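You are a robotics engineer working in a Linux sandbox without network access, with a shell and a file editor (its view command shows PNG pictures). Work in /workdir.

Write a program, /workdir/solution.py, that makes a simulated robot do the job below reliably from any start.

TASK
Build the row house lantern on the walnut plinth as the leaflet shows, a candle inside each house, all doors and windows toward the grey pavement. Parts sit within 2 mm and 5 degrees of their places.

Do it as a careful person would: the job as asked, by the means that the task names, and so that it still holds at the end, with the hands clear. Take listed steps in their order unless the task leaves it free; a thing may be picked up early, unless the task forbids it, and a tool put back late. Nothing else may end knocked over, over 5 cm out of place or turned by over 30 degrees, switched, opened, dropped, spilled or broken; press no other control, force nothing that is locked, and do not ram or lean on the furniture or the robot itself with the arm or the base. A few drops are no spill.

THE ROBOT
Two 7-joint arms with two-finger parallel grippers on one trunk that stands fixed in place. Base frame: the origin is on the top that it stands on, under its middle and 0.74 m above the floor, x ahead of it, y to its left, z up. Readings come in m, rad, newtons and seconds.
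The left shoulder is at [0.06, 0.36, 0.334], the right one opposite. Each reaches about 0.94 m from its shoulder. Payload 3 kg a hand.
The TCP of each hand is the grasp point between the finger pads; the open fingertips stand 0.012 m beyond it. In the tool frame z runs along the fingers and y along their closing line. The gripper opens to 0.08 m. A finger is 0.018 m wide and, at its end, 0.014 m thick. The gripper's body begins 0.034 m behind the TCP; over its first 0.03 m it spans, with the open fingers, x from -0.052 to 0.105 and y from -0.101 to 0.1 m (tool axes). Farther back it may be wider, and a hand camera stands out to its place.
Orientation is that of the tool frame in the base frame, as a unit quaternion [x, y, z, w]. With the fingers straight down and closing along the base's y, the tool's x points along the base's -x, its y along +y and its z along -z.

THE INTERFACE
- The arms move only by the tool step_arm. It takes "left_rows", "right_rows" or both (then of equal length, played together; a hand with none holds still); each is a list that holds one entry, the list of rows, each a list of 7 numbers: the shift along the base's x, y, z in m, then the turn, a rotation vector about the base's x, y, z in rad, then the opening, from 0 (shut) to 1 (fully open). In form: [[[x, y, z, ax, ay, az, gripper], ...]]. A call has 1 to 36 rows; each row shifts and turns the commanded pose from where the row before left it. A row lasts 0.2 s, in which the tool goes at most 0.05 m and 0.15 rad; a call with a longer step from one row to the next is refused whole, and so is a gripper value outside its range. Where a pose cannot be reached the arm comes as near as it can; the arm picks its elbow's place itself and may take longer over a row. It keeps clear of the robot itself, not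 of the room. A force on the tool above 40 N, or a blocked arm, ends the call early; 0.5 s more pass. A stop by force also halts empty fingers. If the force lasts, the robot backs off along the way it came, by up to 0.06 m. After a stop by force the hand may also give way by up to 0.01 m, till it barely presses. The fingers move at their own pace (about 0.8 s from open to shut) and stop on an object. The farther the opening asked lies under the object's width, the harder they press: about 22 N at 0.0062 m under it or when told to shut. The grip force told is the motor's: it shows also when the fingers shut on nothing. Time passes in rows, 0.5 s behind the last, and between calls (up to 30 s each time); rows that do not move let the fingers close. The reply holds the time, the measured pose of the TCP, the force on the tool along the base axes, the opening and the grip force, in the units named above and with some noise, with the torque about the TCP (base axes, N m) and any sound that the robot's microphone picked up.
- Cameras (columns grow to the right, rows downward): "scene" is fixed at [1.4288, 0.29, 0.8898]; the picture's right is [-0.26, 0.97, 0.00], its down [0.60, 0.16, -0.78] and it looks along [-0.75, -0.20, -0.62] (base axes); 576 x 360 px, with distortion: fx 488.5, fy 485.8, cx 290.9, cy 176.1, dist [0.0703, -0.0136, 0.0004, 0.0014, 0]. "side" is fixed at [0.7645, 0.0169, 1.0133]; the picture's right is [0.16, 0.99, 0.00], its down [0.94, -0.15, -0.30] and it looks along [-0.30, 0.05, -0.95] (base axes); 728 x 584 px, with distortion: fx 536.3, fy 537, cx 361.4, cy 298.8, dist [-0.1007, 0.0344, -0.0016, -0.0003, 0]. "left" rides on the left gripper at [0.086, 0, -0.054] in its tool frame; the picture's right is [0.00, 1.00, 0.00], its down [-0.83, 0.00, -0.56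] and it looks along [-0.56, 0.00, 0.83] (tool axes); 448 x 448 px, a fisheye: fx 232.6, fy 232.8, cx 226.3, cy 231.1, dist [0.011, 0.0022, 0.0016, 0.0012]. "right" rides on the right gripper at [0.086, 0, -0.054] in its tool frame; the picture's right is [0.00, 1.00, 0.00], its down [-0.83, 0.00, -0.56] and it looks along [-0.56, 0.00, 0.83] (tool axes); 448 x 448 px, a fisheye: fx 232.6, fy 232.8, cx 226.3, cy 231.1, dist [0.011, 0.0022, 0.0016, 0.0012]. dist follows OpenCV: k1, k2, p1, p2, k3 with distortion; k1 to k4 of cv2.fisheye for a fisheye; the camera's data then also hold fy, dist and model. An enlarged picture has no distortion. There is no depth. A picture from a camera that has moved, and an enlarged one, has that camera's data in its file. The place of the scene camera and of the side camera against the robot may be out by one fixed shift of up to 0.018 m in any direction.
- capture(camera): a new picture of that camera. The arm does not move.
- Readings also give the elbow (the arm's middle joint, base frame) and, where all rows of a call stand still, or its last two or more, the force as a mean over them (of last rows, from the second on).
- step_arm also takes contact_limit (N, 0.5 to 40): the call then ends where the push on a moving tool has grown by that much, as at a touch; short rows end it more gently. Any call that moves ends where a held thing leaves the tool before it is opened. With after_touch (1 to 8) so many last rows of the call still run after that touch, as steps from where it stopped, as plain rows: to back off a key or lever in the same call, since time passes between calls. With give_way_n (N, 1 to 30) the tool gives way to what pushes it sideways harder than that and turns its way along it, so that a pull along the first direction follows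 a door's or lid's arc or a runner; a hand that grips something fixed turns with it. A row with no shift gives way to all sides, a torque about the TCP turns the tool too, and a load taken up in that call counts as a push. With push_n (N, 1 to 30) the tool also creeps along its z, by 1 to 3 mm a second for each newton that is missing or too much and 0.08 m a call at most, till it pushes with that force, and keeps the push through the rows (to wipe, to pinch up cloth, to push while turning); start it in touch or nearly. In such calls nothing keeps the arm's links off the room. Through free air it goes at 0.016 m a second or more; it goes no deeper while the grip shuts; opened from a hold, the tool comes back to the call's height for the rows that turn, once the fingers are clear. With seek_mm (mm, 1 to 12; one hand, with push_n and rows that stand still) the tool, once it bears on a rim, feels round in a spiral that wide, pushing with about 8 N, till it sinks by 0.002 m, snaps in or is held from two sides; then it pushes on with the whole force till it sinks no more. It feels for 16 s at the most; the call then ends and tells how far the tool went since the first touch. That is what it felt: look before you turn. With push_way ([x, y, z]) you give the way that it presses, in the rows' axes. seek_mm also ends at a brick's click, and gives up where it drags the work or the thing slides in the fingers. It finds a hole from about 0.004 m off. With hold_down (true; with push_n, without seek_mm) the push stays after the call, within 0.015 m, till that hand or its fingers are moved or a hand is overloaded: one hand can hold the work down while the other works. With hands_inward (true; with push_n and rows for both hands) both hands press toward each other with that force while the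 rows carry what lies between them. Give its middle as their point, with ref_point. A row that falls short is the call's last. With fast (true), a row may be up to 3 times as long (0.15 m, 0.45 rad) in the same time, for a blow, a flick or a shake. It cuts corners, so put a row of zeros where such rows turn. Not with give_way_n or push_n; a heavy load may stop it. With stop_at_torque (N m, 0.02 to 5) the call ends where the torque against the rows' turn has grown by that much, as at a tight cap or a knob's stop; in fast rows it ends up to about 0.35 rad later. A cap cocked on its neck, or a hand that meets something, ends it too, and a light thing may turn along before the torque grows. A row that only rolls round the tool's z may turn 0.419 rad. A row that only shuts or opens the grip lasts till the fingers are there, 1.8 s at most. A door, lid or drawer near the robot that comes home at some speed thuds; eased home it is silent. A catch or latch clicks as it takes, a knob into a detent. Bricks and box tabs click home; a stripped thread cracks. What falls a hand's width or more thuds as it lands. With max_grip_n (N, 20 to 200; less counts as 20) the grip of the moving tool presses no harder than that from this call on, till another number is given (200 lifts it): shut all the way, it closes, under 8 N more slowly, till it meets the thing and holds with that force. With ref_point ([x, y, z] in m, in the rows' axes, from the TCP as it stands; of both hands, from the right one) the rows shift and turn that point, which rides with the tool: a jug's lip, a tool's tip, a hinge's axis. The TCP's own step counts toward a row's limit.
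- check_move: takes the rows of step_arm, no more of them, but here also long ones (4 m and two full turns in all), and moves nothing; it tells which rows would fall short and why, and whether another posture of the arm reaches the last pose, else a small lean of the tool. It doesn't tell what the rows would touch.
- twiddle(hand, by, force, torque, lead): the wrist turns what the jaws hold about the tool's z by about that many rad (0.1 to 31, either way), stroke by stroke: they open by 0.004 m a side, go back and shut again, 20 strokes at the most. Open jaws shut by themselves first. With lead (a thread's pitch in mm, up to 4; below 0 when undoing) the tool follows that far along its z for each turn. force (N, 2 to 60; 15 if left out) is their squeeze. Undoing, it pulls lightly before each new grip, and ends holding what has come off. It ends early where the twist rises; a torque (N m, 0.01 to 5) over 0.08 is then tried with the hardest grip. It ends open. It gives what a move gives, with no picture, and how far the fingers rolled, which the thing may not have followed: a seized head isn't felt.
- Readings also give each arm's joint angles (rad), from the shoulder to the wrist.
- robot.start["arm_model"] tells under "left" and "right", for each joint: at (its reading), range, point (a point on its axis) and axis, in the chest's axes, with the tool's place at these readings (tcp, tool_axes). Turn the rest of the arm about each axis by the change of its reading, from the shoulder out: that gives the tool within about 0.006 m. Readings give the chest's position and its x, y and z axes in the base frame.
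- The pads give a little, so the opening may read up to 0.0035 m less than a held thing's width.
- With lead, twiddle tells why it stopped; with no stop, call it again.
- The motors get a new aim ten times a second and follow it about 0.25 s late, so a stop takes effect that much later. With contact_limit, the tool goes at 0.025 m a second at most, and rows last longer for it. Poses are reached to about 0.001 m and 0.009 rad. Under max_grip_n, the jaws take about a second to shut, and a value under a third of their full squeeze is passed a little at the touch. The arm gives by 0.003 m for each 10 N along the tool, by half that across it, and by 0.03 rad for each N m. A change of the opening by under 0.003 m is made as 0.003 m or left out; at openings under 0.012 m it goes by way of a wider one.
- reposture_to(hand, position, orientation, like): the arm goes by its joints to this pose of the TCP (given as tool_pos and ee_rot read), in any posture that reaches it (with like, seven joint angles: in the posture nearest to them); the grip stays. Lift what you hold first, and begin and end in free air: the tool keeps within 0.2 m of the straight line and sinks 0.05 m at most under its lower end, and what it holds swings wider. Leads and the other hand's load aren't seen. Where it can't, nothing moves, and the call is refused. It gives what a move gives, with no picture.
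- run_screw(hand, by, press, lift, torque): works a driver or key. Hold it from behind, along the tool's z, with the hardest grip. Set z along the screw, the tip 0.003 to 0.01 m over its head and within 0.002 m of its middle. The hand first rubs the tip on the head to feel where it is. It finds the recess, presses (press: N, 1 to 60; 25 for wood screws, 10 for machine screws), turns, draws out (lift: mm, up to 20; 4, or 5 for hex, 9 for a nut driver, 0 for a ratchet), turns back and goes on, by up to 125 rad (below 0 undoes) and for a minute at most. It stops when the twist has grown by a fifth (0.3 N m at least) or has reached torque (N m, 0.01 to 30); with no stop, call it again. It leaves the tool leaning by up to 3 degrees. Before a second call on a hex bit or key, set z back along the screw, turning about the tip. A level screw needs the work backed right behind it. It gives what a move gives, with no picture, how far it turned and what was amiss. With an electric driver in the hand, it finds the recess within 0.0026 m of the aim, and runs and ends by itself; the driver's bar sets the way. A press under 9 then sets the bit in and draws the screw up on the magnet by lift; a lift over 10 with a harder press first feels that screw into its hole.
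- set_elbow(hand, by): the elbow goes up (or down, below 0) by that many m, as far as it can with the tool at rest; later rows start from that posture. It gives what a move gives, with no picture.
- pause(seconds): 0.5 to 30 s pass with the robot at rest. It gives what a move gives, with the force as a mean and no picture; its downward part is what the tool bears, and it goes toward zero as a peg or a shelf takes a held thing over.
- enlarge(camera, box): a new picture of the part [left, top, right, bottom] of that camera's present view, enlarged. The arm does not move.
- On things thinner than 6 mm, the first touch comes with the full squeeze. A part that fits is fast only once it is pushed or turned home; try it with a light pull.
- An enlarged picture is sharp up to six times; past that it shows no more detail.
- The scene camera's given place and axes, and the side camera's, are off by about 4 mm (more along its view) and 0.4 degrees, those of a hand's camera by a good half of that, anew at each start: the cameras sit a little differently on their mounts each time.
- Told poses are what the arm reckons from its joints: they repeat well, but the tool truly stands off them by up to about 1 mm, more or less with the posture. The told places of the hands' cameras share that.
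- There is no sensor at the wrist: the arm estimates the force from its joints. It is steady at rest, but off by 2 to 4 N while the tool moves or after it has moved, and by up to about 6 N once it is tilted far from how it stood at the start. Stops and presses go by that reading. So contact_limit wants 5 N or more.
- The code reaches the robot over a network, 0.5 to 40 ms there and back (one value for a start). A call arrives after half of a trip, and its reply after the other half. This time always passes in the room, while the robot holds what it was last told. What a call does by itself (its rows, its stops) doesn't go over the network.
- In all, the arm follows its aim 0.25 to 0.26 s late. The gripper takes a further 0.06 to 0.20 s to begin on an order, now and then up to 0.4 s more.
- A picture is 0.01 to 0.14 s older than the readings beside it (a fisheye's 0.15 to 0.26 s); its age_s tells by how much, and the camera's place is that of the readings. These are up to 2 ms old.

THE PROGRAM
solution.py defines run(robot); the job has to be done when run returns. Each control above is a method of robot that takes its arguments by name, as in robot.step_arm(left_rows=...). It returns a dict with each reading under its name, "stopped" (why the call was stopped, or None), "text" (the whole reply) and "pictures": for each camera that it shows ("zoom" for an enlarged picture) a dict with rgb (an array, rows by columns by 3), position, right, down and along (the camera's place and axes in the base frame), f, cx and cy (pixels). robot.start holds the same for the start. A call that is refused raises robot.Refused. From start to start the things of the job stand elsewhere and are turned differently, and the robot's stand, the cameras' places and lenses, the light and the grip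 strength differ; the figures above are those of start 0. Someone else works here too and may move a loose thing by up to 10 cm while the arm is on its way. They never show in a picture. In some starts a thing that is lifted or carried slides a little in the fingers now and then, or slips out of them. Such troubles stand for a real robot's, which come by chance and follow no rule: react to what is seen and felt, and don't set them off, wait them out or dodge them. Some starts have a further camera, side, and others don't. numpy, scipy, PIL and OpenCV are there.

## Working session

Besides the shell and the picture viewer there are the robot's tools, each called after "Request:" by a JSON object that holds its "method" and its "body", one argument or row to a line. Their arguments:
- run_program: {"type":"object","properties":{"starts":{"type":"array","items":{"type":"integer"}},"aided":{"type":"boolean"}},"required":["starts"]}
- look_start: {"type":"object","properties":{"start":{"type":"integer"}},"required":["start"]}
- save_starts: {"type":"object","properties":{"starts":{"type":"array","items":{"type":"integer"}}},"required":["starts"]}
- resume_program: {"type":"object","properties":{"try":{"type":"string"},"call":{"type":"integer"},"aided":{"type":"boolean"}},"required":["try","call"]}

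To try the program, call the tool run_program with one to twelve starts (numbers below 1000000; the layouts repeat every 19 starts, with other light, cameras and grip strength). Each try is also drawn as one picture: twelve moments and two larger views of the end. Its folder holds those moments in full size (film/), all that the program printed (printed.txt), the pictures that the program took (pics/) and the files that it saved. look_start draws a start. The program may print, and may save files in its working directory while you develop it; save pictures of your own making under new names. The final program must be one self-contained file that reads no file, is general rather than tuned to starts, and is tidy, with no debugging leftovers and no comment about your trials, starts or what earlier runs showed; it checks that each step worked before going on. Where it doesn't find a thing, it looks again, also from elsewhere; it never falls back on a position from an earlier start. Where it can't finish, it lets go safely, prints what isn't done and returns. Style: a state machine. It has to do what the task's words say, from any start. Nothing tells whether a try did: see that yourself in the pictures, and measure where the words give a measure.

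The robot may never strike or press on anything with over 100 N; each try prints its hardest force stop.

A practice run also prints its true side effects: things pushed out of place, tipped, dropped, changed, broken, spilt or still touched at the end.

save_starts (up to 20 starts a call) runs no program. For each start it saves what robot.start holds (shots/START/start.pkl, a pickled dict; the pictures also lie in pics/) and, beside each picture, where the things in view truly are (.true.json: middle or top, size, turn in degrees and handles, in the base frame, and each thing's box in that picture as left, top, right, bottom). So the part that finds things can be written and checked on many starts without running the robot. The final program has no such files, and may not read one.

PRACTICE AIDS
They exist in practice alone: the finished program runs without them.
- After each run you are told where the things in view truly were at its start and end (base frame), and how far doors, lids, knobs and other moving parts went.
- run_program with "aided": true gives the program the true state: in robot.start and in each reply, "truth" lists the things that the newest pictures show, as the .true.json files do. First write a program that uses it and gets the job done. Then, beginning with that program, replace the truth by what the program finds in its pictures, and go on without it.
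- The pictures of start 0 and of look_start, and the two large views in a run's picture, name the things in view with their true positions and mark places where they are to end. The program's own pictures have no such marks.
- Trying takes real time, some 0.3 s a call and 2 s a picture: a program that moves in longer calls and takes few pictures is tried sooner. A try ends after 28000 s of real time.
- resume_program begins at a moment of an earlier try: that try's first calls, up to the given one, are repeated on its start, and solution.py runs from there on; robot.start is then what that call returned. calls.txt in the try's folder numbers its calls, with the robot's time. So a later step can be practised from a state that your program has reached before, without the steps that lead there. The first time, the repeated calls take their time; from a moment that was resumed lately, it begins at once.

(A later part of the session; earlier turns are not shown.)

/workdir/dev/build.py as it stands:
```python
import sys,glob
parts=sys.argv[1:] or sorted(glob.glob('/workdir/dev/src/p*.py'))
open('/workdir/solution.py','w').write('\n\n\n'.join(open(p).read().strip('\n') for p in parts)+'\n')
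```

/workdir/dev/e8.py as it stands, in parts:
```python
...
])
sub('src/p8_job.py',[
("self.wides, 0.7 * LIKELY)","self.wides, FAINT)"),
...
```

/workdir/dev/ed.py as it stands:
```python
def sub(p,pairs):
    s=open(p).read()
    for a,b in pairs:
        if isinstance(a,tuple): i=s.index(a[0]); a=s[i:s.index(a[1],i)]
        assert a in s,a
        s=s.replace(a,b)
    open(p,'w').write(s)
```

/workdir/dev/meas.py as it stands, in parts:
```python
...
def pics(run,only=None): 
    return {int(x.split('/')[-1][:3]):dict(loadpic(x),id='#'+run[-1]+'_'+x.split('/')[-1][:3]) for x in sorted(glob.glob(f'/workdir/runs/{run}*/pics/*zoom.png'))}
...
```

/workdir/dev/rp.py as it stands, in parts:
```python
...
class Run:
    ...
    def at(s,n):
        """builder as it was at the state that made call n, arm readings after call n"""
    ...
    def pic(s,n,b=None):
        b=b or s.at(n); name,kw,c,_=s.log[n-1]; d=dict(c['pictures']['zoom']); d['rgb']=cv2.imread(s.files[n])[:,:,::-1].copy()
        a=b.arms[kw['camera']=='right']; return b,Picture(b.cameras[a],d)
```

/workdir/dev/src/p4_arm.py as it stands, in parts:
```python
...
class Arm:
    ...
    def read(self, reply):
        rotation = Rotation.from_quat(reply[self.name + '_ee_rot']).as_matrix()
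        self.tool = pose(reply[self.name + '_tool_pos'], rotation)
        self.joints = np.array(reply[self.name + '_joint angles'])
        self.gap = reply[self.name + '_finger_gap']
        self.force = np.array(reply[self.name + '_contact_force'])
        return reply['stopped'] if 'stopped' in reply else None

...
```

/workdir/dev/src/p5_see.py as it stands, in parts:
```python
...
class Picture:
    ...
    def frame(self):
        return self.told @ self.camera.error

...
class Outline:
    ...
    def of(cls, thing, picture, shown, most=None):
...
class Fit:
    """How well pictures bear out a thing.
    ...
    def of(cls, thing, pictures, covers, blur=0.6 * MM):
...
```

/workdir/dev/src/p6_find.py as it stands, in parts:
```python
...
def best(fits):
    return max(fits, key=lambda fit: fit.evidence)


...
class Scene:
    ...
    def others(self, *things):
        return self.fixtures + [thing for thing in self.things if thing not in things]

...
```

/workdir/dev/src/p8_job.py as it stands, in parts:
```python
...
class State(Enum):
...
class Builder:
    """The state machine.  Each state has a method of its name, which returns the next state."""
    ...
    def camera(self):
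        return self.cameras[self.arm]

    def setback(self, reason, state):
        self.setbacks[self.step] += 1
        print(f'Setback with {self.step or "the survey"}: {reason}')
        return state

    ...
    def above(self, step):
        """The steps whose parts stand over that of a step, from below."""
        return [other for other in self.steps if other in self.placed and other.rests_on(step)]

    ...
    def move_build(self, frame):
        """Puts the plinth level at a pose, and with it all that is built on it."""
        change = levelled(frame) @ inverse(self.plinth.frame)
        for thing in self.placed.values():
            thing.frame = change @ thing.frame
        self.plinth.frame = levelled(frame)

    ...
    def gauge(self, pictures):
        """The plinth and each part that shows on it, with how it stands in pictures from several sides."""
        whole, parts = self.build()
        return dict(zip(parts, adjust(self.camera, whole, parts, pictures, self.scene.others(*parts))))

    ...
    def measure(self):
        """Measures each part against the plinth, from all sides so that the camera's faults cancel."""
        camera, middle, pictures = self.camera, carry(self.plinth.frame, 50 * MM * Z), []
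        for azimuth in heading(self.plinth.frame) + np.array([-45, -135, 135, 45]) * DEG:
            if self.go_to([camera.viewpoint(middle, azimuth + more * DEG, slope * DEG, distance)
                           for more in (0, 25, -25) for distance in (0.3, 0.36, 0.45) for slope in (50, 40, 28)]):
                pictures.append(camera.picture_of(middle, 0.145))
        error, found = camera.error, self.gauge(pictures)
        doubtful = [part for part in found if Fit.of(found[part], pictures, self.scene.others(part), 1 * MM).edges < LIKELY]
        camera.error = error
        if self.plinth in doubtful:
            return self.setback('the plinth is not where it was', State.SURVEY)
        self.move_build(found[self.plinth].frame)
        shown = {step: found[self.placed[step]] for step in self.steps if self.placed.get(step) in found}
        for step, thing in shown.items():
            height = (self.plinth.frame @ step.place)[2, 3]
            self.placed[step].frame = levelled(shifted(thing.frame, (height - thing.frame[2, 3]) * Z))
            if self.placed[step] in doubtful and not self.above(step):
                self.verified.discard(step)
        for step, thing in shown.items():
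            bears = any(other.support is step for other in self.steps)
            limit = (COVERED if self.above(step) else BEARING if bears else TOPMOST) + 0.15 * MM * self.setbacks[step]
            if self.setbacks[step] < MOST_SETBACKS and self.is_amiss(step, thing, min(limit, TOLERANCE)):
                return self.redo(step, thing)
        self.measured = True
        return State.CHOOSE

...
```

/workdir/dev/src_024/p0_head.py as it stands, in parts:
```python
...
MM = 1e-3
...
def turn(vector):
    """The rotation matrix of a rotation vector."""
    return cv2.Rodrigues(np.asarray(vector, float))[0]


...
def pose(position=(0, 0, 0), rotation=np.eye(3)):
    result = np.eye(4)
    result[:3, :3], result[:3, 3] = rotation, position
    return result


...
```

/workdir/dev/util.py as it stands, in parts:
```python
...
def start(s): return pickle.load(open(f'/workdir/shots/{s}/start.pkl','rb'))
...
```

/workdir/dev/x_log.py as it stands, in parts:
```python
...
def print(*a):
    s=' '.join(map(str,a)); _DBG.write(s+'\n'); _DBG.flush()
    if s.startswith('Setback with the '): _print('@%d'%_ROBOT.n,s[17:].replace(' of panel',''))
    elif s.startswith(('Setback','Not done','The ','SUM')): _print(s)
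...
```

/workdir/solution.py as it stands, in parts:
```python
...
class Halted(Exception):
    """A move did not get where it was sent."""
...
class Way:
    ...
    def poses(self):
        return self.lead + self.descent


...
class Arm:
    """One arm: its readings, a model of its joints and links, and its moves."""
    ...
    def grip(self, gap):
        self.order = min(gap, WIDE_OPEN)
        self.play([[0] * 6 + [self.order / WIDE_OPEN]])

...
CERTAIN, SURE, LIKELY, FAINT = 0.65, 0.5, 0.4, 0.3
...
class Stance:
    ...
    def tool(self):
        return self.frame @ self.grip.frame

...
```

```bash
cd /workdir/dev; cat src/p5_see.py
```

```text
# ---------------------------------------------------------------- pictures

# Each paint as the logs of brightness, red over green and green over blue, in a light
# that makes the table TABLE_COLOUR: three means, then three spreads.
TABLE_COLOUR = np.array([176.0, 166.0, 136.0])
PAINTS = {
    'table': (5.05, 0.06, 0.19, 0.18, 0.018, 0.024),
    'floor': (4.8, 0.07, 0.13, 0.15, 0.02, 0.025),
    'wood': (4.15, 0.35, 0.28, 0.4, 0.05, 0.05),
    'walnut': (3.95, 0.23, 0.23, 0.3, 0.05, 0.06),
    'white': (5.25, 0.0, 0.07, 0.3, 0.022, 0.033),
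    'pale': (5.05, 0.12, 0.23, 0.25, 0.04, 0.05),
    'grey': (4.84, 0.0, 0.08, 0.15, 0.02, 0.03),
    'red': (4.1, 0.78, 0.25, 0.55, 0.18, 0.11),
    'teal': (4.25, -0.4, 0.08, 0.45, 0.14, 0.05),
    'yellow': (4.7, 0.22, 0.68, 0.4, 0.06, 0.16),
    'navy': (4.4, -0.09, -0.16, 0.3, 0.04, 0.06),
    'slate': (4.2, -0.03, 0.04, 0.45, 0.03, 0.04),
    'clay': (4.6, 0.53, 0.33, 0.35, 0.07, 0.06),
    'green': (4.3, -0.3, 0.53, 0.28, 0.08, 0.09),
}
BACKGROUND = ('table', 'wood', 'walnut', 'floor')
CAMERA_SLOPE = 34 * DEG


def sample(image, pixels):
    pixels = np.asarray(pixels, np.float32)
    return cv2.remap(image, pixels.reshape(len(pixels), -1, 2), None, cv2.INTER_LINEAR).reshape(
        pixels.shape[:-1] + image.shape[2:])


def camera_frame(data):
    axes = np.stack([data['right'], data['down'], data['along']], 1)
    return pose(data['position'], Rotation.from_matrix(axes).as_matrix())


class Picture:
    """An enlarged picture from a hand camera, with the maps that are worked out from it."""

    def __init__(self, camera, data):
        self.camera, self.told, self.rgb = camera, camera_frame(data), data['rgb']
        self.focus, self.middle = data['f'], np.array([data['cx'], data['cy']]) - 0.5
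        arm = camera.arm
        self.tool = arm.tool
        self.hand = [Thing(FINGER, arm.tool @ frame) for frame in finger_frames(arm.gap)] + [Thing(PALM, arm.tool)]
        self.load = [arm.load.at(arm.tool @ arm.load.frame)] if arm.load else []

    @property
    def frame(self):
        return self.told @ self.camera.error

    @property
    def eye(self):
        return self.frame[:3, 3]

    def project(self, points):
        """The pixels of points, and their depths."""
        local = carry(inverse(self.frame), points)
        depths = np.maximum(local[..., 2], MM)
        return local[..., :2] * (self.focus / depths)[..., None] + self.middle, depths

    def frames(self, points, border=4):
        pixels = self.project(points)[0]
        return ((pixels > border) & (pixels < np.array(self.rgb.shape[1::-1]) - 1 - border)).all(-1)

    def unhidden(self, points, covers):
        result, eye = np.ones(len(points), bool), self.eye
        for thing in self.hand + self.load + covers:
            result[result] = ~thing.hides(eye, points[result])
        return result

    def shows(self, points, covers):
        result = self.frames(points)
        result[result] = self.unhidden(points[result], covers)
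        return result

    def grain(self, point):
        """The size of a pixel at a point."""
        return self.project(point)[1] / self.focus

    @property
    def balanced(self):
        return cv2.GaussianBlur((self.rgb * self.camera.gains).astype(np.float32), (0, 0), 0.8)

    @cached_property
    def tone(self):
        return np.sqrt(self.balanced + 10)

    @cached_property
    def colours(self):
        red, green, blue = cv2.split(np.log(self.balanced + 8))
        return np.stack([(red + green + blue) / 3, red - green, green - blue])

    def likelihood(self, paint):
        mean, spread = np.float32(PAINTS[paint]).reshape(2, 3, 1, 1)
        return (1 + (((self.colours - mean) / spread) ** 2).sum(0) / 10) ** -6.5 / spread.prod()

    @cached_property
    def background(self):
        return 4 + sum(self.likelihood(paint) for paint in BACKGROUND)

    @lru_cache(24)
    def painted(self, paint):
        """For each pixel, the odds (0 to 1) that it shows a paint and not the background."""
        own = self.likelihood(paint)
        return own / (self.background + own * (paint not in BACKGROUND))

    @cached_property
    def thin_edges(self):
        """At each edge pixel, a vector at twice the angle of the edge's normal."""
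        across, down = (cv2.Sobel(self.tone, cv2.CV_32F, k, 1 - k) / 8 for k in (1, 0))
        xx, xy, yy = dots(across, across), dots(across, down), dots(down, down)
        angle, strength = np.arctan2(2 * xy, xx - yy), np.hypot(2 * xy, xx - yy)
        grid = np.indices(strength.shape)[::-1].transpose(1, 2, 0)
        step = np.stack([np.cos(angle / 2), np.sin(angle / 2)], -1)
        crest = (strength >= sample(strength, grid + step)) & (strength > sample(strength, grid - step))
        faint = max(0.1 ** 2, 10 * np.median(strength))
        weight = crest * strength / (strength + faint)
        return np.float32(np.stack([weight * np.cos(angle), weight * np.sin(angle)], -1))

    @lru_cache(24)
    def edges(self, grade):
        """The thin edges, spread over some pixels with their height kept; two grades double the spread."""
        blur = 2 ** (grade / 2)
        return cv2.GaussianBlur(self.thin_edges, (0, 0), blur) * np.float32(2.5 * blur)


class Camera:
    """A hand's camera.  error corrects its told place, gains its colours."""

    def __init__(self, arm):
        data = arm.robot.start['pictures'][arm.name]
        self.arm, self.focus, self.middle = arm, data['f'], np.array([data['cx'], data['cy']])
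        self.size = np.array(data['rgb'].shape[1::-1])
        self.mount = inverse(arm.tool) @ camera_frame(data)
        self.error, self.gains, self.calibrated = np.eye(4), None, False

    def viewpoint(self, target, azimuth, slope, distance):
        """The tool's pose that shows a target from an azimuth, at a slope off the vertical."""
        rotation = hand_turn(azimuth, CAMERA_SLOPE - slope)
        camera = pose(rotation=rotation) @ self.mount
        return pose(target - distance * camera[:3, 2] - camera[:3, 3], rotation)

    def enlarge(self, direction, half):
        """A picture round a direction (angles right and down from the axis), half as wide as that angle."""
        half = np.clip(half * self.focus, self.size[0] / 12, self.size[0] / 3)
        middle = np.clip(self.middle + np.array(direction) * self.focus, half + 30, self.size - half - 30)
        box = [int(corner) for corner in (*(middle - half), *(middle + half))]
        return Picture(self, self.arm.robot.enlarge(camera=self.arm.name, box=box)['pictures']['zoom'])

    def picture_of(self, point, radius):
        local = carry(inverse(self.arm.tool @ self.mount), point)
        return self.enlarge(unit(local[:2]) * np.arctan2(length(local[:2]), local[2]), np.arctan2(radius, length(local)))

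    def balance(self, pictures, points):
        """Sets the gains from points of the table's plane, most of which are bare table."""
        colours = np.concatenate([sample(picture.rgb, picture.project(points[picture.shows(points, [])])[0])
                                  for picture in pictures]).astype(float)
        red, _, blue = colours.T
        warm = colours[(red > blue * np.percentile(red / (blue + 1), 15))]
        ranked = warm[np.argsort(warm.sum(1))]
        self.gains = TABLE_COLOUR / np.median(ranked[len(ranked) // 2:], axis=0)


# ---------------------------------------------------------------- fitting shapes to pictures

@dataclass
class Outline:
    """The edge samples of a thing that a picture shows."""
    points: np.ndarray
    across: np.ndarray
    spans: np.ndarray
    normals: np.ndarray

    @classmethod
    def of(cls, thing, picture, shown, most=None):
        shape, frame = thing.shape, picture.frame
        index = shape.edges_seen(carry(inverse(thing.frame), frame[:3, 3]))
        if most and len(index) > most:
            index = index[np.linspace(0, len(index) - 1, most).astype(int)]
        points = carry(thing.frame, shape.edge_points[index])
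        keep = shown(points)
        index, points = index[keep], points[keep]
        across = np.cross(unit(points - frame[:3, 3]), shape.edge_ways[index] @ thing.frame[:3, :3].T)
        return cls(points, unit(across), shape.edge_spans[index] * length(across), across @ frame[:3, :2])

    def response(self, picture, blur, shifts):
        """How well each sample, at each shift, lies on an edge that runs its way: -1 to 1."""
        x, y = unit(self.normals).T
        edges = picture.edges(max(0, round(2 * np.log2(blur / picture.grain(self.points.mean(0))))))
        found = sample(edges, picture.project(self.points + shifts[:, None])[0])
        return np.clip(found[..., 0] * (x * x - y * y) + found[..., 1] * (2 * x * y), -1, 1)

    def offsets(self, picture, reach):
        """How far each sample lies from the edge near it, and the weight of that finding."""
        pixels, depths = picture.project(self.points)
        normals = unit(self.normals)
        grains = depths / picture.focus * length(self.across @ picture.frame[:3, :2])
        reach = max(1.5, round(reach / grains.mean()))
        steps = np.arange(-reach - 1, reach + 1.1, 0.5)
        lines = pixels[:, None] + steps[:, None] * normals[:, None]
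        profile = sum(sample(picture.tone, lines + side * normals[:, None, ::-1] * (-1, 1)) for side in (-2, 0, 2)) / 3
        slope = length(profile[:, 2:] - profile[:, :-2])
        before, middle, after = slope[:, :-2], slope[:, 1:-1], slope[:, 2:]
        merit = ((middle > before) & (middle >= after)) * np.sqrt(middle) * np.exp(-0.85 * (steps[2:-2] / reach) ** 2)
        best = np.arange(len(merit)), merit.argmax(1)
        before, middle, after = before[best], middle[best], after[best]
        found = steps[2:-2][best[1]] + 0.25 * (before - after) / np.minimum(before - 2 * middle + after, -1e-9)
        trust = (merit[best] > 0) * middle ** 2 / (middle ** 2 + 0.15 ** 2)
        offsets = np.where(trust > 0, found, 0) * grains
        outlying = 1 + (offsets / (0.4 * reach * grains)) ** 2
        return offsets, trust / outlying * self.spans / (2 * MM) / ((0.35 * MM) ** 2 + (0.5 * grains) ** 2)

    def leverage(self, pivot):
        """How a shift and a turn about a pivot move each sample across its edge."""
        return np.hstack([self.across, np.cross(self.points - pivot, self.across)])


def paint_response(thing, picture, shown, shifts, most=80):
    """For each shift, how well the thing's faces show their paints (-1 to 1), or None."""
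    index, slants = thing.shape.skin_seen(carry(inverse(thing.frame), picture.eye))
    index, slants = (array[::1 + len(index) // most] for array in (index, slants))
    points = carry(thing.frame, thing.shape.skin[index])
    keep = shown(points)
    points, slants, paints = points[keep], slants[keep], thing.shape.paints[thing.shape.skin_faces[index[keep]]]
    total = np.zeros(len(shifts))
    for paint in set(paints):
        pixels = picture.project(points[paints == paint] + shifts[:, None])[0]
        total += sample(2 * picture.painted(paint) - 1, pixels) @ slants[paints == paint]
    return total / (slants.sum() + 1e-9)


def unit_range(values):
    return values / (values.max() + 1e-9)


def matches(thing, frames, shifts, pictures, covers, blur, shy=0.0, apart=np.pi):
    """The thing at those of these poses and shifts that fit best, each in another place or turned apart.

    A shy search prefers the near.
    """
    def turns(start):
        return np.arccos(np.clip((np.tensordot(np.array(frames)[:, :3, :3], start[:3, :3]) - 1) / 2, -1, 1))

    scores = -shy * len(pictures) * (unit_range(turns(thing.frame))[:, None] + unit_range(length(shifts)))
    for (i, frame), picture in itertools.product(enumerate(frames), pictures):
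        def shown(points):
            return picture.unhidden(points, covers)
        outline = Outline.of(thing.at(frame), picture, shown, 140)
        if len(outline.points) > 10:
            scores[i] += outline.response(picture, blur, shifts) @ outline.spans / outline.spans.sum()
            scores[i] += 0.4 * paint_response(thing.at(frame), picture, shown, shifts)
    while True:
        i, j = np.unravel_index(scores.argmax(), scores.shape)
        yield thing.at(shifted(frames[i], shifts[j]))
        scores[np.ix_(turns(frames[i]) <= apart, length(shifts - shifts[j]) < 3.5 * blur)] = -np.inf


def sweep(*search):
    return next(matches(*search))


def slack(shift, rise, tip, spin, axes=np.eye(3)):
    """How firmly a pose is known beforehand, from its spreads along and about axes."""
    spreads = np.array([*np.broadcast_to(shift, 2), rise, *np.broadcast_to(tip, 2), spin])
    both = np.kron(np.eye(2), axes)
    return both @ np.diag(spreads ** -2.0) @ both.T


STANDING = slack(10 * MM, 0.01 * MM, 0.005 * DEG, 10 * DEG)
CLOSE_UP = slack(2 * MM, 0.5 * MM, 0.02 * DEG, 2 * DEG)
TUMBLED = slack(10 * MM, 3 * MM, 6 * DEG, 10 * DEG)
ON_TABLE = slack(10 * MM, 0.3 * MM, 0.05 * DEG, 10 * DEG)
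STACKED = slack(5 * MM, 1 * MM, 0.05 * DEG, 5 * DEG)
MOUNTED = slack(2.5 * MM, 3.5 * MM, 0.2 * DEG, 0.2 * DEG)


def refine(thing, pictures, covers, firmness=STANDING, reaches=(1.5, 1.0, 0.7, 0.5)):
    """The thing, moved until its edges lie on those of the pictures."""
    moved = np.zeros(6)
    for reach in reaches:
        matrix, pull = firmness.copy(), -firmness @ moved
        for picture in pictures:
            outline = Outline.of(thing, picture, lambda points: picture.shows(points, covers))
            if len(outline.points) > 5:
                offsets, weights = outline.offsets(picture, reach * MM)
                leverage = outline.leverage(thing.centre)
                matrix += leverage.T * weights @ leverage
                pull += leverage.T * weights @ offsets
        step = np.linalg.solve(matrix, pull)
        moved += step
        thing = thing.at(nudged(thing.frame, step, thing.centre))
    return thing


@dataclass
class Fit:
    """How well pictures bear out a thing.

    seen is the length of its edges in view, edges the share of them that is there, paint the
    share of its faces in the right colour, and evidence a sum that ranks rival readings.
    """
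    thing: Thing
    seen: float = 0.0
    edges: float = 0.0
    paint: float = 0.0
    evidence: float = 0.0

    @classmethod
    def of(cls, thing, pictures, covers, blur=0.6 * MM):
        fit, still = cls(thing), np.zeros((1, 3))
        for picture in pictures:
            def shown(points):
                return picture.shows(points, covers)
            outline = Outline.of(thing, picture, shown)
            if len(outline.points) > 5:
                span = outline.spans.sum()
                fit.seen += span
                fit.edges += outline.response(picture, blur, still)[0] @ outline.spans
                fit.paint += span * (1 + paint_response(thing, picture, shown, still)[0]) / 2
        fit.evidence = fit.edges - 0.35 * fit.seen
        fit.edges, fit.paint = fit.edges / (fit.seen + 1e-9), fit.paint / (fit.seen + 1e-9)
        return fit


def adjust(camera, whole, parts, pictures, covers):
    """The parts of a whole, fitted to pictures from several sides.

    With them it corrects the camera's error, and each picture's place for the arm's error there.
    """
    first, parts = 6 + 6 * len(parts), [part.at(part.frame) for part in parts]
    firmness = block_diag(MOUNTED, ON_TABLE, *[STACKED] * (len(parts) - 1), np.eye(3 * len(pictures)) / (0.5 * MM) ** 2)

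    def take(step):
        camera.error = camera.error @ pose(step[:3], turn(step[3:6]))
        for part, own in zip(parts, step[6:first].reshape(-1, 6)):
            part.frame = nudged(part.frame, own, part.centre)
        for picture, own in zip(pictures, step[first:].reshape(-1, 3)):
            picture.told = shifted(picture.told, own)
        return step

    moved = take(np.append(np.zeros(first), [whole.centre - settle(whole, [picture], covers, 8 * MM).centre
                                             for picture in pictures]))
    for reach in (2.0, 1.5, 1.0, 0.7, 0.5, 0.5):
        matrix, pull = firmness.copy(), -firmness @ moved
        for (i, picture), (k, part) in itertools.product(enumerate(pictures), enumerate(parts)):
            outline = Outline.of(part, picture, lambda points: picture.shows(points, covers + parts[:k] + parts[k + 1:]))
            if len(outline.points) > 8:
                offsets, weights = outline.offsets(picture, reach * MM)
                leverage = np.zeros((len(offsets), len(moved)))
                leverage[:, :6] = -outline.leverage(picture.eye) @ np.kron(np.eye(2), picture.frame[:3, :3])
                leverage[:, 6 + 6 * k:12 + 6 * k] = outline.leverage(part.centre)
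                leverage[:, first + 3 * i:first + 3 * i + 3] = -outline.across
                matrix += 0.3 * leverage.T * weights @ leverage
                pull += 0.3 * leverage.T * weights @ offsets
        moved += take(np.linalg.solve(matrix, pull))
    return parts


def square(reach, count, first=X, second=Y):
    """Shifts on a grid, count of them to each side of the middle."""
    steps = np.linspace(-reach, reach, 2 * count + 1)
    return (steps[:, None, None] * first + steps[:, None] * second).reshape(-1, 3)


def turned(thing, angles, axis=Z):
    """The thing's pose, turned about its middle by each of the angles."""
    return [nudged(thing.frame, np.append(np.zeros(3), angle * axis), thing.centre) for angle in angles]


def is_round(thing):
    return thing.kind.spun and abs(thing.frame[2, 2]) > 0.9


def settle(thing, pictures, covers, reach, firmness=STANDING):
    """The thing at its best fit within a reach of where it is thought to be."""
    while reach > 1.5 * MM:
        step = reach / 6
        angles = [0] if is_round(thing) else np.arange(-1, 2) * min(2 * step / thing.shape.radius, 8 * DEG)
        thing = sweep(thing, turned(thing, angles), square(reach, 6), pictures, covers, max(0.6 * step, 0.5 * MM), 0.04)
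        reach = 1.3 * step
    return refine(thing, pictures, covers, firmness)


def settle_freely(thing, pictures, covers):
    """The thing at its best fit within some degrees and millimetres, every way."""
    cube = np.array(list(itertools.product((-1, 0, 1), repeat=3)))
    shifts = np.array(list(itertools.product(np.linspace(-1, 1, 5), repeat=3)))
    for play, reach in ((7 * DEG, 4 * MM), (3.5 * DEG, 2 * MM)):
        frames = [nudged(thing.frame, np.append(np.zeros(3), play * axis), thing.centre) for axis in cube]
        thing = sweep(thing, frames, reach * shifts, pictures, covers, 0.4 * reach, 0.02)
    return refine(thing, pictures, covers, TUMBLED, (2, 1.5, 1, 0.7, 0.5))


def settle_held(thing, picture):
    """The fit of a held thing, which may have slid between the pads or, less likely, swivelled."""
    ahead, closing, along = picture.tool[:3, :3].T
    picture.load = []

    def slid(frame, play):
        guess = sweep(thing.at(frame), [frame], square(15 * MM, 8, ahead, along), [picture], [], 1.2 * MM, 0.1)
        frames = turned(guess, np.linspace(-1.3, 1.3, 5) * play, closing)
        return sweep(guess, frames, square(3 * MM, 8, ahead, along), [picture], [], 0.5 * MM, 0.02), play

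    def rated(guess, play):
        firmness = slack(1 * MM, 1 * MM, (0.1 * DEG, play), 0.1 * DEG, picture.tool[:3, :3])
        fit = Fit.of(refine(guess, [picture], [], firmness), [picture], [], 0.3 * MM)
        oddness = play / (40 * DEG) + length(fit.thing.centre - thing.centre) / (150 * MM)
        return fit.seen * (fit.edges - 0.15 - oddness), fit.thing

    guesses = [(thing, 0.1 * DEG), slid(thing.frame, 0.3 * DEG)]
    guesses += [slid(frame, 3 * DEG) for frame in turned(thing, np.arange(-4, 5) * 7 * DEG, closing)]
    return Fit.of(max((rated(*guess) for guess in guesses), key=lambda pair: pair[0])[1], [picture], [])
```

```bash
cd /workdir/dev; export OMP_NUM_THREADS=1; cat > t_flip.py <<'EOF'
from rp import *
for name in sys.argv[1:]:
    r=Run(name); out=[]
    for i,sn in enumerate(r.snaps):
        if sn['state']!='measure': continue
        n1=r.snaps[i+1]['n']; calls=[n for n in r.files if sn['n']<n<=n1]
        if len(calls)<3: continue
        b=r.at(calls[0]); pics=[]
        for n in calls:
            rep=[c for _,_,c,_ in r.log[:n] if isinstance(c,dict) and 'left_tool_pos' in c][-1]; b.arm.read(rep); pics.append(r.pic(n,b)[1])
        found=b.gauge(pics)
        for step,part in b.placed.items():
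            if part in found and not step.kind.spun and not b.above(step):
                t=found[part]; cov=b.scene.others(part)
                f=[Fit.of(t.at(t.frame@pose(rotation=turn(a*Z))),pics,cov,1*MM) for a in (0,np.pi)]
                out.append('%s %.0f/%.0f'%(step.kind.name[:1]+step.kind.name.split()[1][:1],f[0].evidence*1e3,f[1].evidence*1e3))
    print(name[-2:],' '.join(out),flush=True)
EOF
(timeout 500 python3 t_flip.py 022_start19 022_start20 022_start33 > /tmp/c1.txt 2>&1 &); timeout 500 python3 t_flip.py 023_start23 023_start27 023_start34 ; sleep 10; cat /tmp/c1.txt
```

```text
23 rg 1533/1207 tg 1756/1384 yg 1575/1216 ru 1434/1224 tu 1359/1116 yu 1403/1170 ru 1144/926 yu 1112/882 tu 1396/1162 gr 568/533 mr 470/304 fr 627/175 gr 508/472 gr 525/490
27 rg 1195/901 tg 1468/1158 yg 1357/1055 ru 1110/887 tu 1069/856 yu 1133/917 ru 904/661 yu 854/627 tu 1141/909 gr 454/426 mr 421/266 fr 542/131 gr 412/382 gr 440/405 gr 494/465
34 rg 1432/1109 tg 1643/1330 yg 1545/1242 ru 1391/1181 tu 1306/1096 yu 1367/1159 ru 1206/1001 yu 1180/952 tu 1583/1354 yu 1096/863 tu 1504/1262 gr 596/568 yu 831/628 tu 1344/1118 gr 534/497 yu 1045/800 tu 1461/1217 gr 569/534 yu 1038/798 gr 592/562 fr 721/260 yu 1029/796 gr 583/551 fr 717/256 yu 1086/852 gr 588/559 fr 740/292 yu 1047/807 gr 572/539 fr 683/206 yu 1052/813 gr 581/551 fr 711/259 yu 1027/787 gr 574/539 fr 686/217 yu 1058/822 gr 579/549 fr 730/259 yu 800/582 gr 453/416 yu 1021/814 gr 522/493
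19 rg 1275/1035 tg 1384/1102 yg 1572/1326 ru 1250/1034 tu 1102/893 yu 1178/974 ru 824/591 yu 876/637 tu 1091/845 gr 541/506 mr 415/243 fr 568/196 gr 484/450 gr 501/470
20 rg 1456/1133 tg 1571/1248 rg 1623/1335 tg 1676/1376 yg 1565/1262 ru 1525/1292 tu 1366/1140 yu 1435/1244 ru 1056/794 yu 1002/757 tu 1260/1004 gr 577/540 mr 543/370 fr 666/216 gr 494/455 gr 498/462
33 rg 1444/1124 tg 1620/1290 yg 1570/1244 ru 1335/1126 tu 1303/1064 yu 1382/1146 ru 925/673 yu 932/683 tu 1132/881 gr 510/478 mr 420/253 fr 554/131 gr 445/410 gr 469/438
```

```bash
cd /workdir/dev; export OMP_NUM_THREADS=1; python3 - <<'EOF'
s=open('t_flip.py').read()
s=s.replace("for step,part in b.placed.items():","for step,part in list(b.placed.items())+[(None,b.plinth)]:").replace("if part in found and not step.kind.spun and not b.above(step):","if part in found and not part.kind.spun and (step is None or b.above(step)):")
s=s.replace("out.append('%s %.0f/%.0f'%(step.kind.name[:1]+step.kind.name.split()[1][:1],f[0].evidence*1e3,f[1].evidence*1e3))","out.append((round((f[0].evidence-f[1].evidence)*1e3),part.kind.name))").replace("' '.join(out)","sorted(out)[:4],len(out)")
open('t_flip2.py','w').write(s)
EOF
(timeout 500 python3 t_flip2.py 022_start19 022_start20 022_start33 022_start36 022_start37 > /tmp/c1.txt 2>&1 &); timeout 500 python3 t_flip2.py 023_start23 023_start27 023_start25 023_start29 023_start31 023_start32; sleep 10; cat /tmp/c1.txt
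```

```text
23 [(119, 'mansard roof'), (130, 'mansard roof'), (239, 'teal upper floor'), (251, 'teal upper floor')] 39
27 [(111, 'mansard roof'), (122, 'mansard roof'), (129, 'mansard roof'), (212, 'teal upper floor')] 50
25 [(125, 'mansard roof'), (125, 'mansard roof'), (179, 'teal upper floor'), (199, 'teal upper floor')] 40
29 [(109, 'mansard roof'), (125, 'mansard roof'), (235, 'teal upper floor'), (241, 'teal upper floor')] 51
31 [(96, 'mansard roof'), (109, 'mansard roof'), (213, 'red upper floor'), (214, 'red upper floor')] 39
32 [(110, 'mansard roof'), (137, 'mansard roof'), (240, 'teal upper floor'), (250, 'yellow upper floor')] 40
19 [(111, 'mansard roof'), (142, 'mansard roof'), (235, 'yellow upper floor'), (236, 'red upper floor')] 40
20 [(108, 'mansard roof'), (127, 'mansard roof'), (189, 'yellow upper floor'), (217, 'yellow upper floor')] 40
33 [(112, 'mansard roof'), (128, 'mansard roof'), (254, 'red upper floor'), (256, 'red upper floor')] 40
36 [(108, 'mansard roof'), (135, 'mansard roof'), (243, 'teal upper floor'), (245, 'teal upper floor')] 45
37 [(120, 'mansard roof'), (126, 'mansard roof'), (206, 'teal upper floor'), (215, 'teal upper floor')] 39
```

```bash
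cd /workdir/dev; cat > /tmp/e1.py <<'EOF'
from ed import sub
sub('src/p8_job.py',[
('''        error, found = camera.error, self.gauge(pictures)
        doubtful = [part for part in found if Fit.of(found[part], pictures, self.scene.others(part), 1 * MM).edges < LIKELY]
        camera.error = error
        if self.plinth in doubtful:
            return self.setback('the plinth is not where it was', State.SURVEY)
        self.move_build(found[self.plinth].frame)
        shown = {step: found[self.placed[step]] for step in self.steps if self.placed.get(step) in found}
''','''        error, fits = camera.error, {}
        for part, found in self.gauge(pictures).items():
            reverse = found.at(found.frame @ pose(rotation=turn(np.pi * Z)))
            fits[part] = best(Fit.of(reading, pictures, self.scene.others(part), 1 * MM) for reading in (found, reverse))
        camera.error = error
        if fits[self.plinth].edges < LIKELY:
            return self.setback('the plinth is not where it was', State.SURVEY)
        self.move_build(fits[self.plinth].thing.frame)
        shown = {step: fits[self.placed[step]].thing for step in self.steps if self.placed.get(step) in fits}
'''),
("if self.placed[step] in doubtful and not self.above(step):","if fits[self.placed[step]].edges < LIKELY and not self.above(step):"),
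])
EOF
python3 -c "exec(open('/tmp/e1.py').read())"
cat > x_fault.py <<'EOF'
_FAULT={}
_transport=Builder.transport
def _faulty(b):
    if not _FAULT:
        rng=np.random.default_rng(int(abs(b.robot.start['left_tool_pos'][0]*b.robot.start['right_tool_pos'][1])*1e8))
        d=rng.choice(17,6,replace=False).tolist()
        _FAULT.update(rng=rng,drops=set(d),late=d[0])
    rng,i,arm=_FAULT['rng'],b.steps.index(b.step),b.arm
    if i in _FAULT['drops'] and b.errand.final:
        def drive(poses):
            _FAULT['drops'].discard(i); k=int(len(poses)*rng.uniform(.3,.8)) if i==_FAULT['late'] else int(rng.integers(3,7)); z=arm.tool[2,3]; Arm.drive(arm,poses[:k])
            arm.grip(arm.gap+.008); arm.grip(0)
            raise Halted('INJ row %d up %.0f'%(k,(arm.tool[2,3]-z)*1e3))
        arm.drive=drive
    try: return _transport(b)
    finally: arm.__dict__.pop('drive',None)
Builder.transport=_faulty
EOF
python3 build.py src/p*.py x_fault.py x_log.py; python3 -c "import ast;ast.parse(open('/workdir/solution.py').read())"
```

```text
(no output)
```

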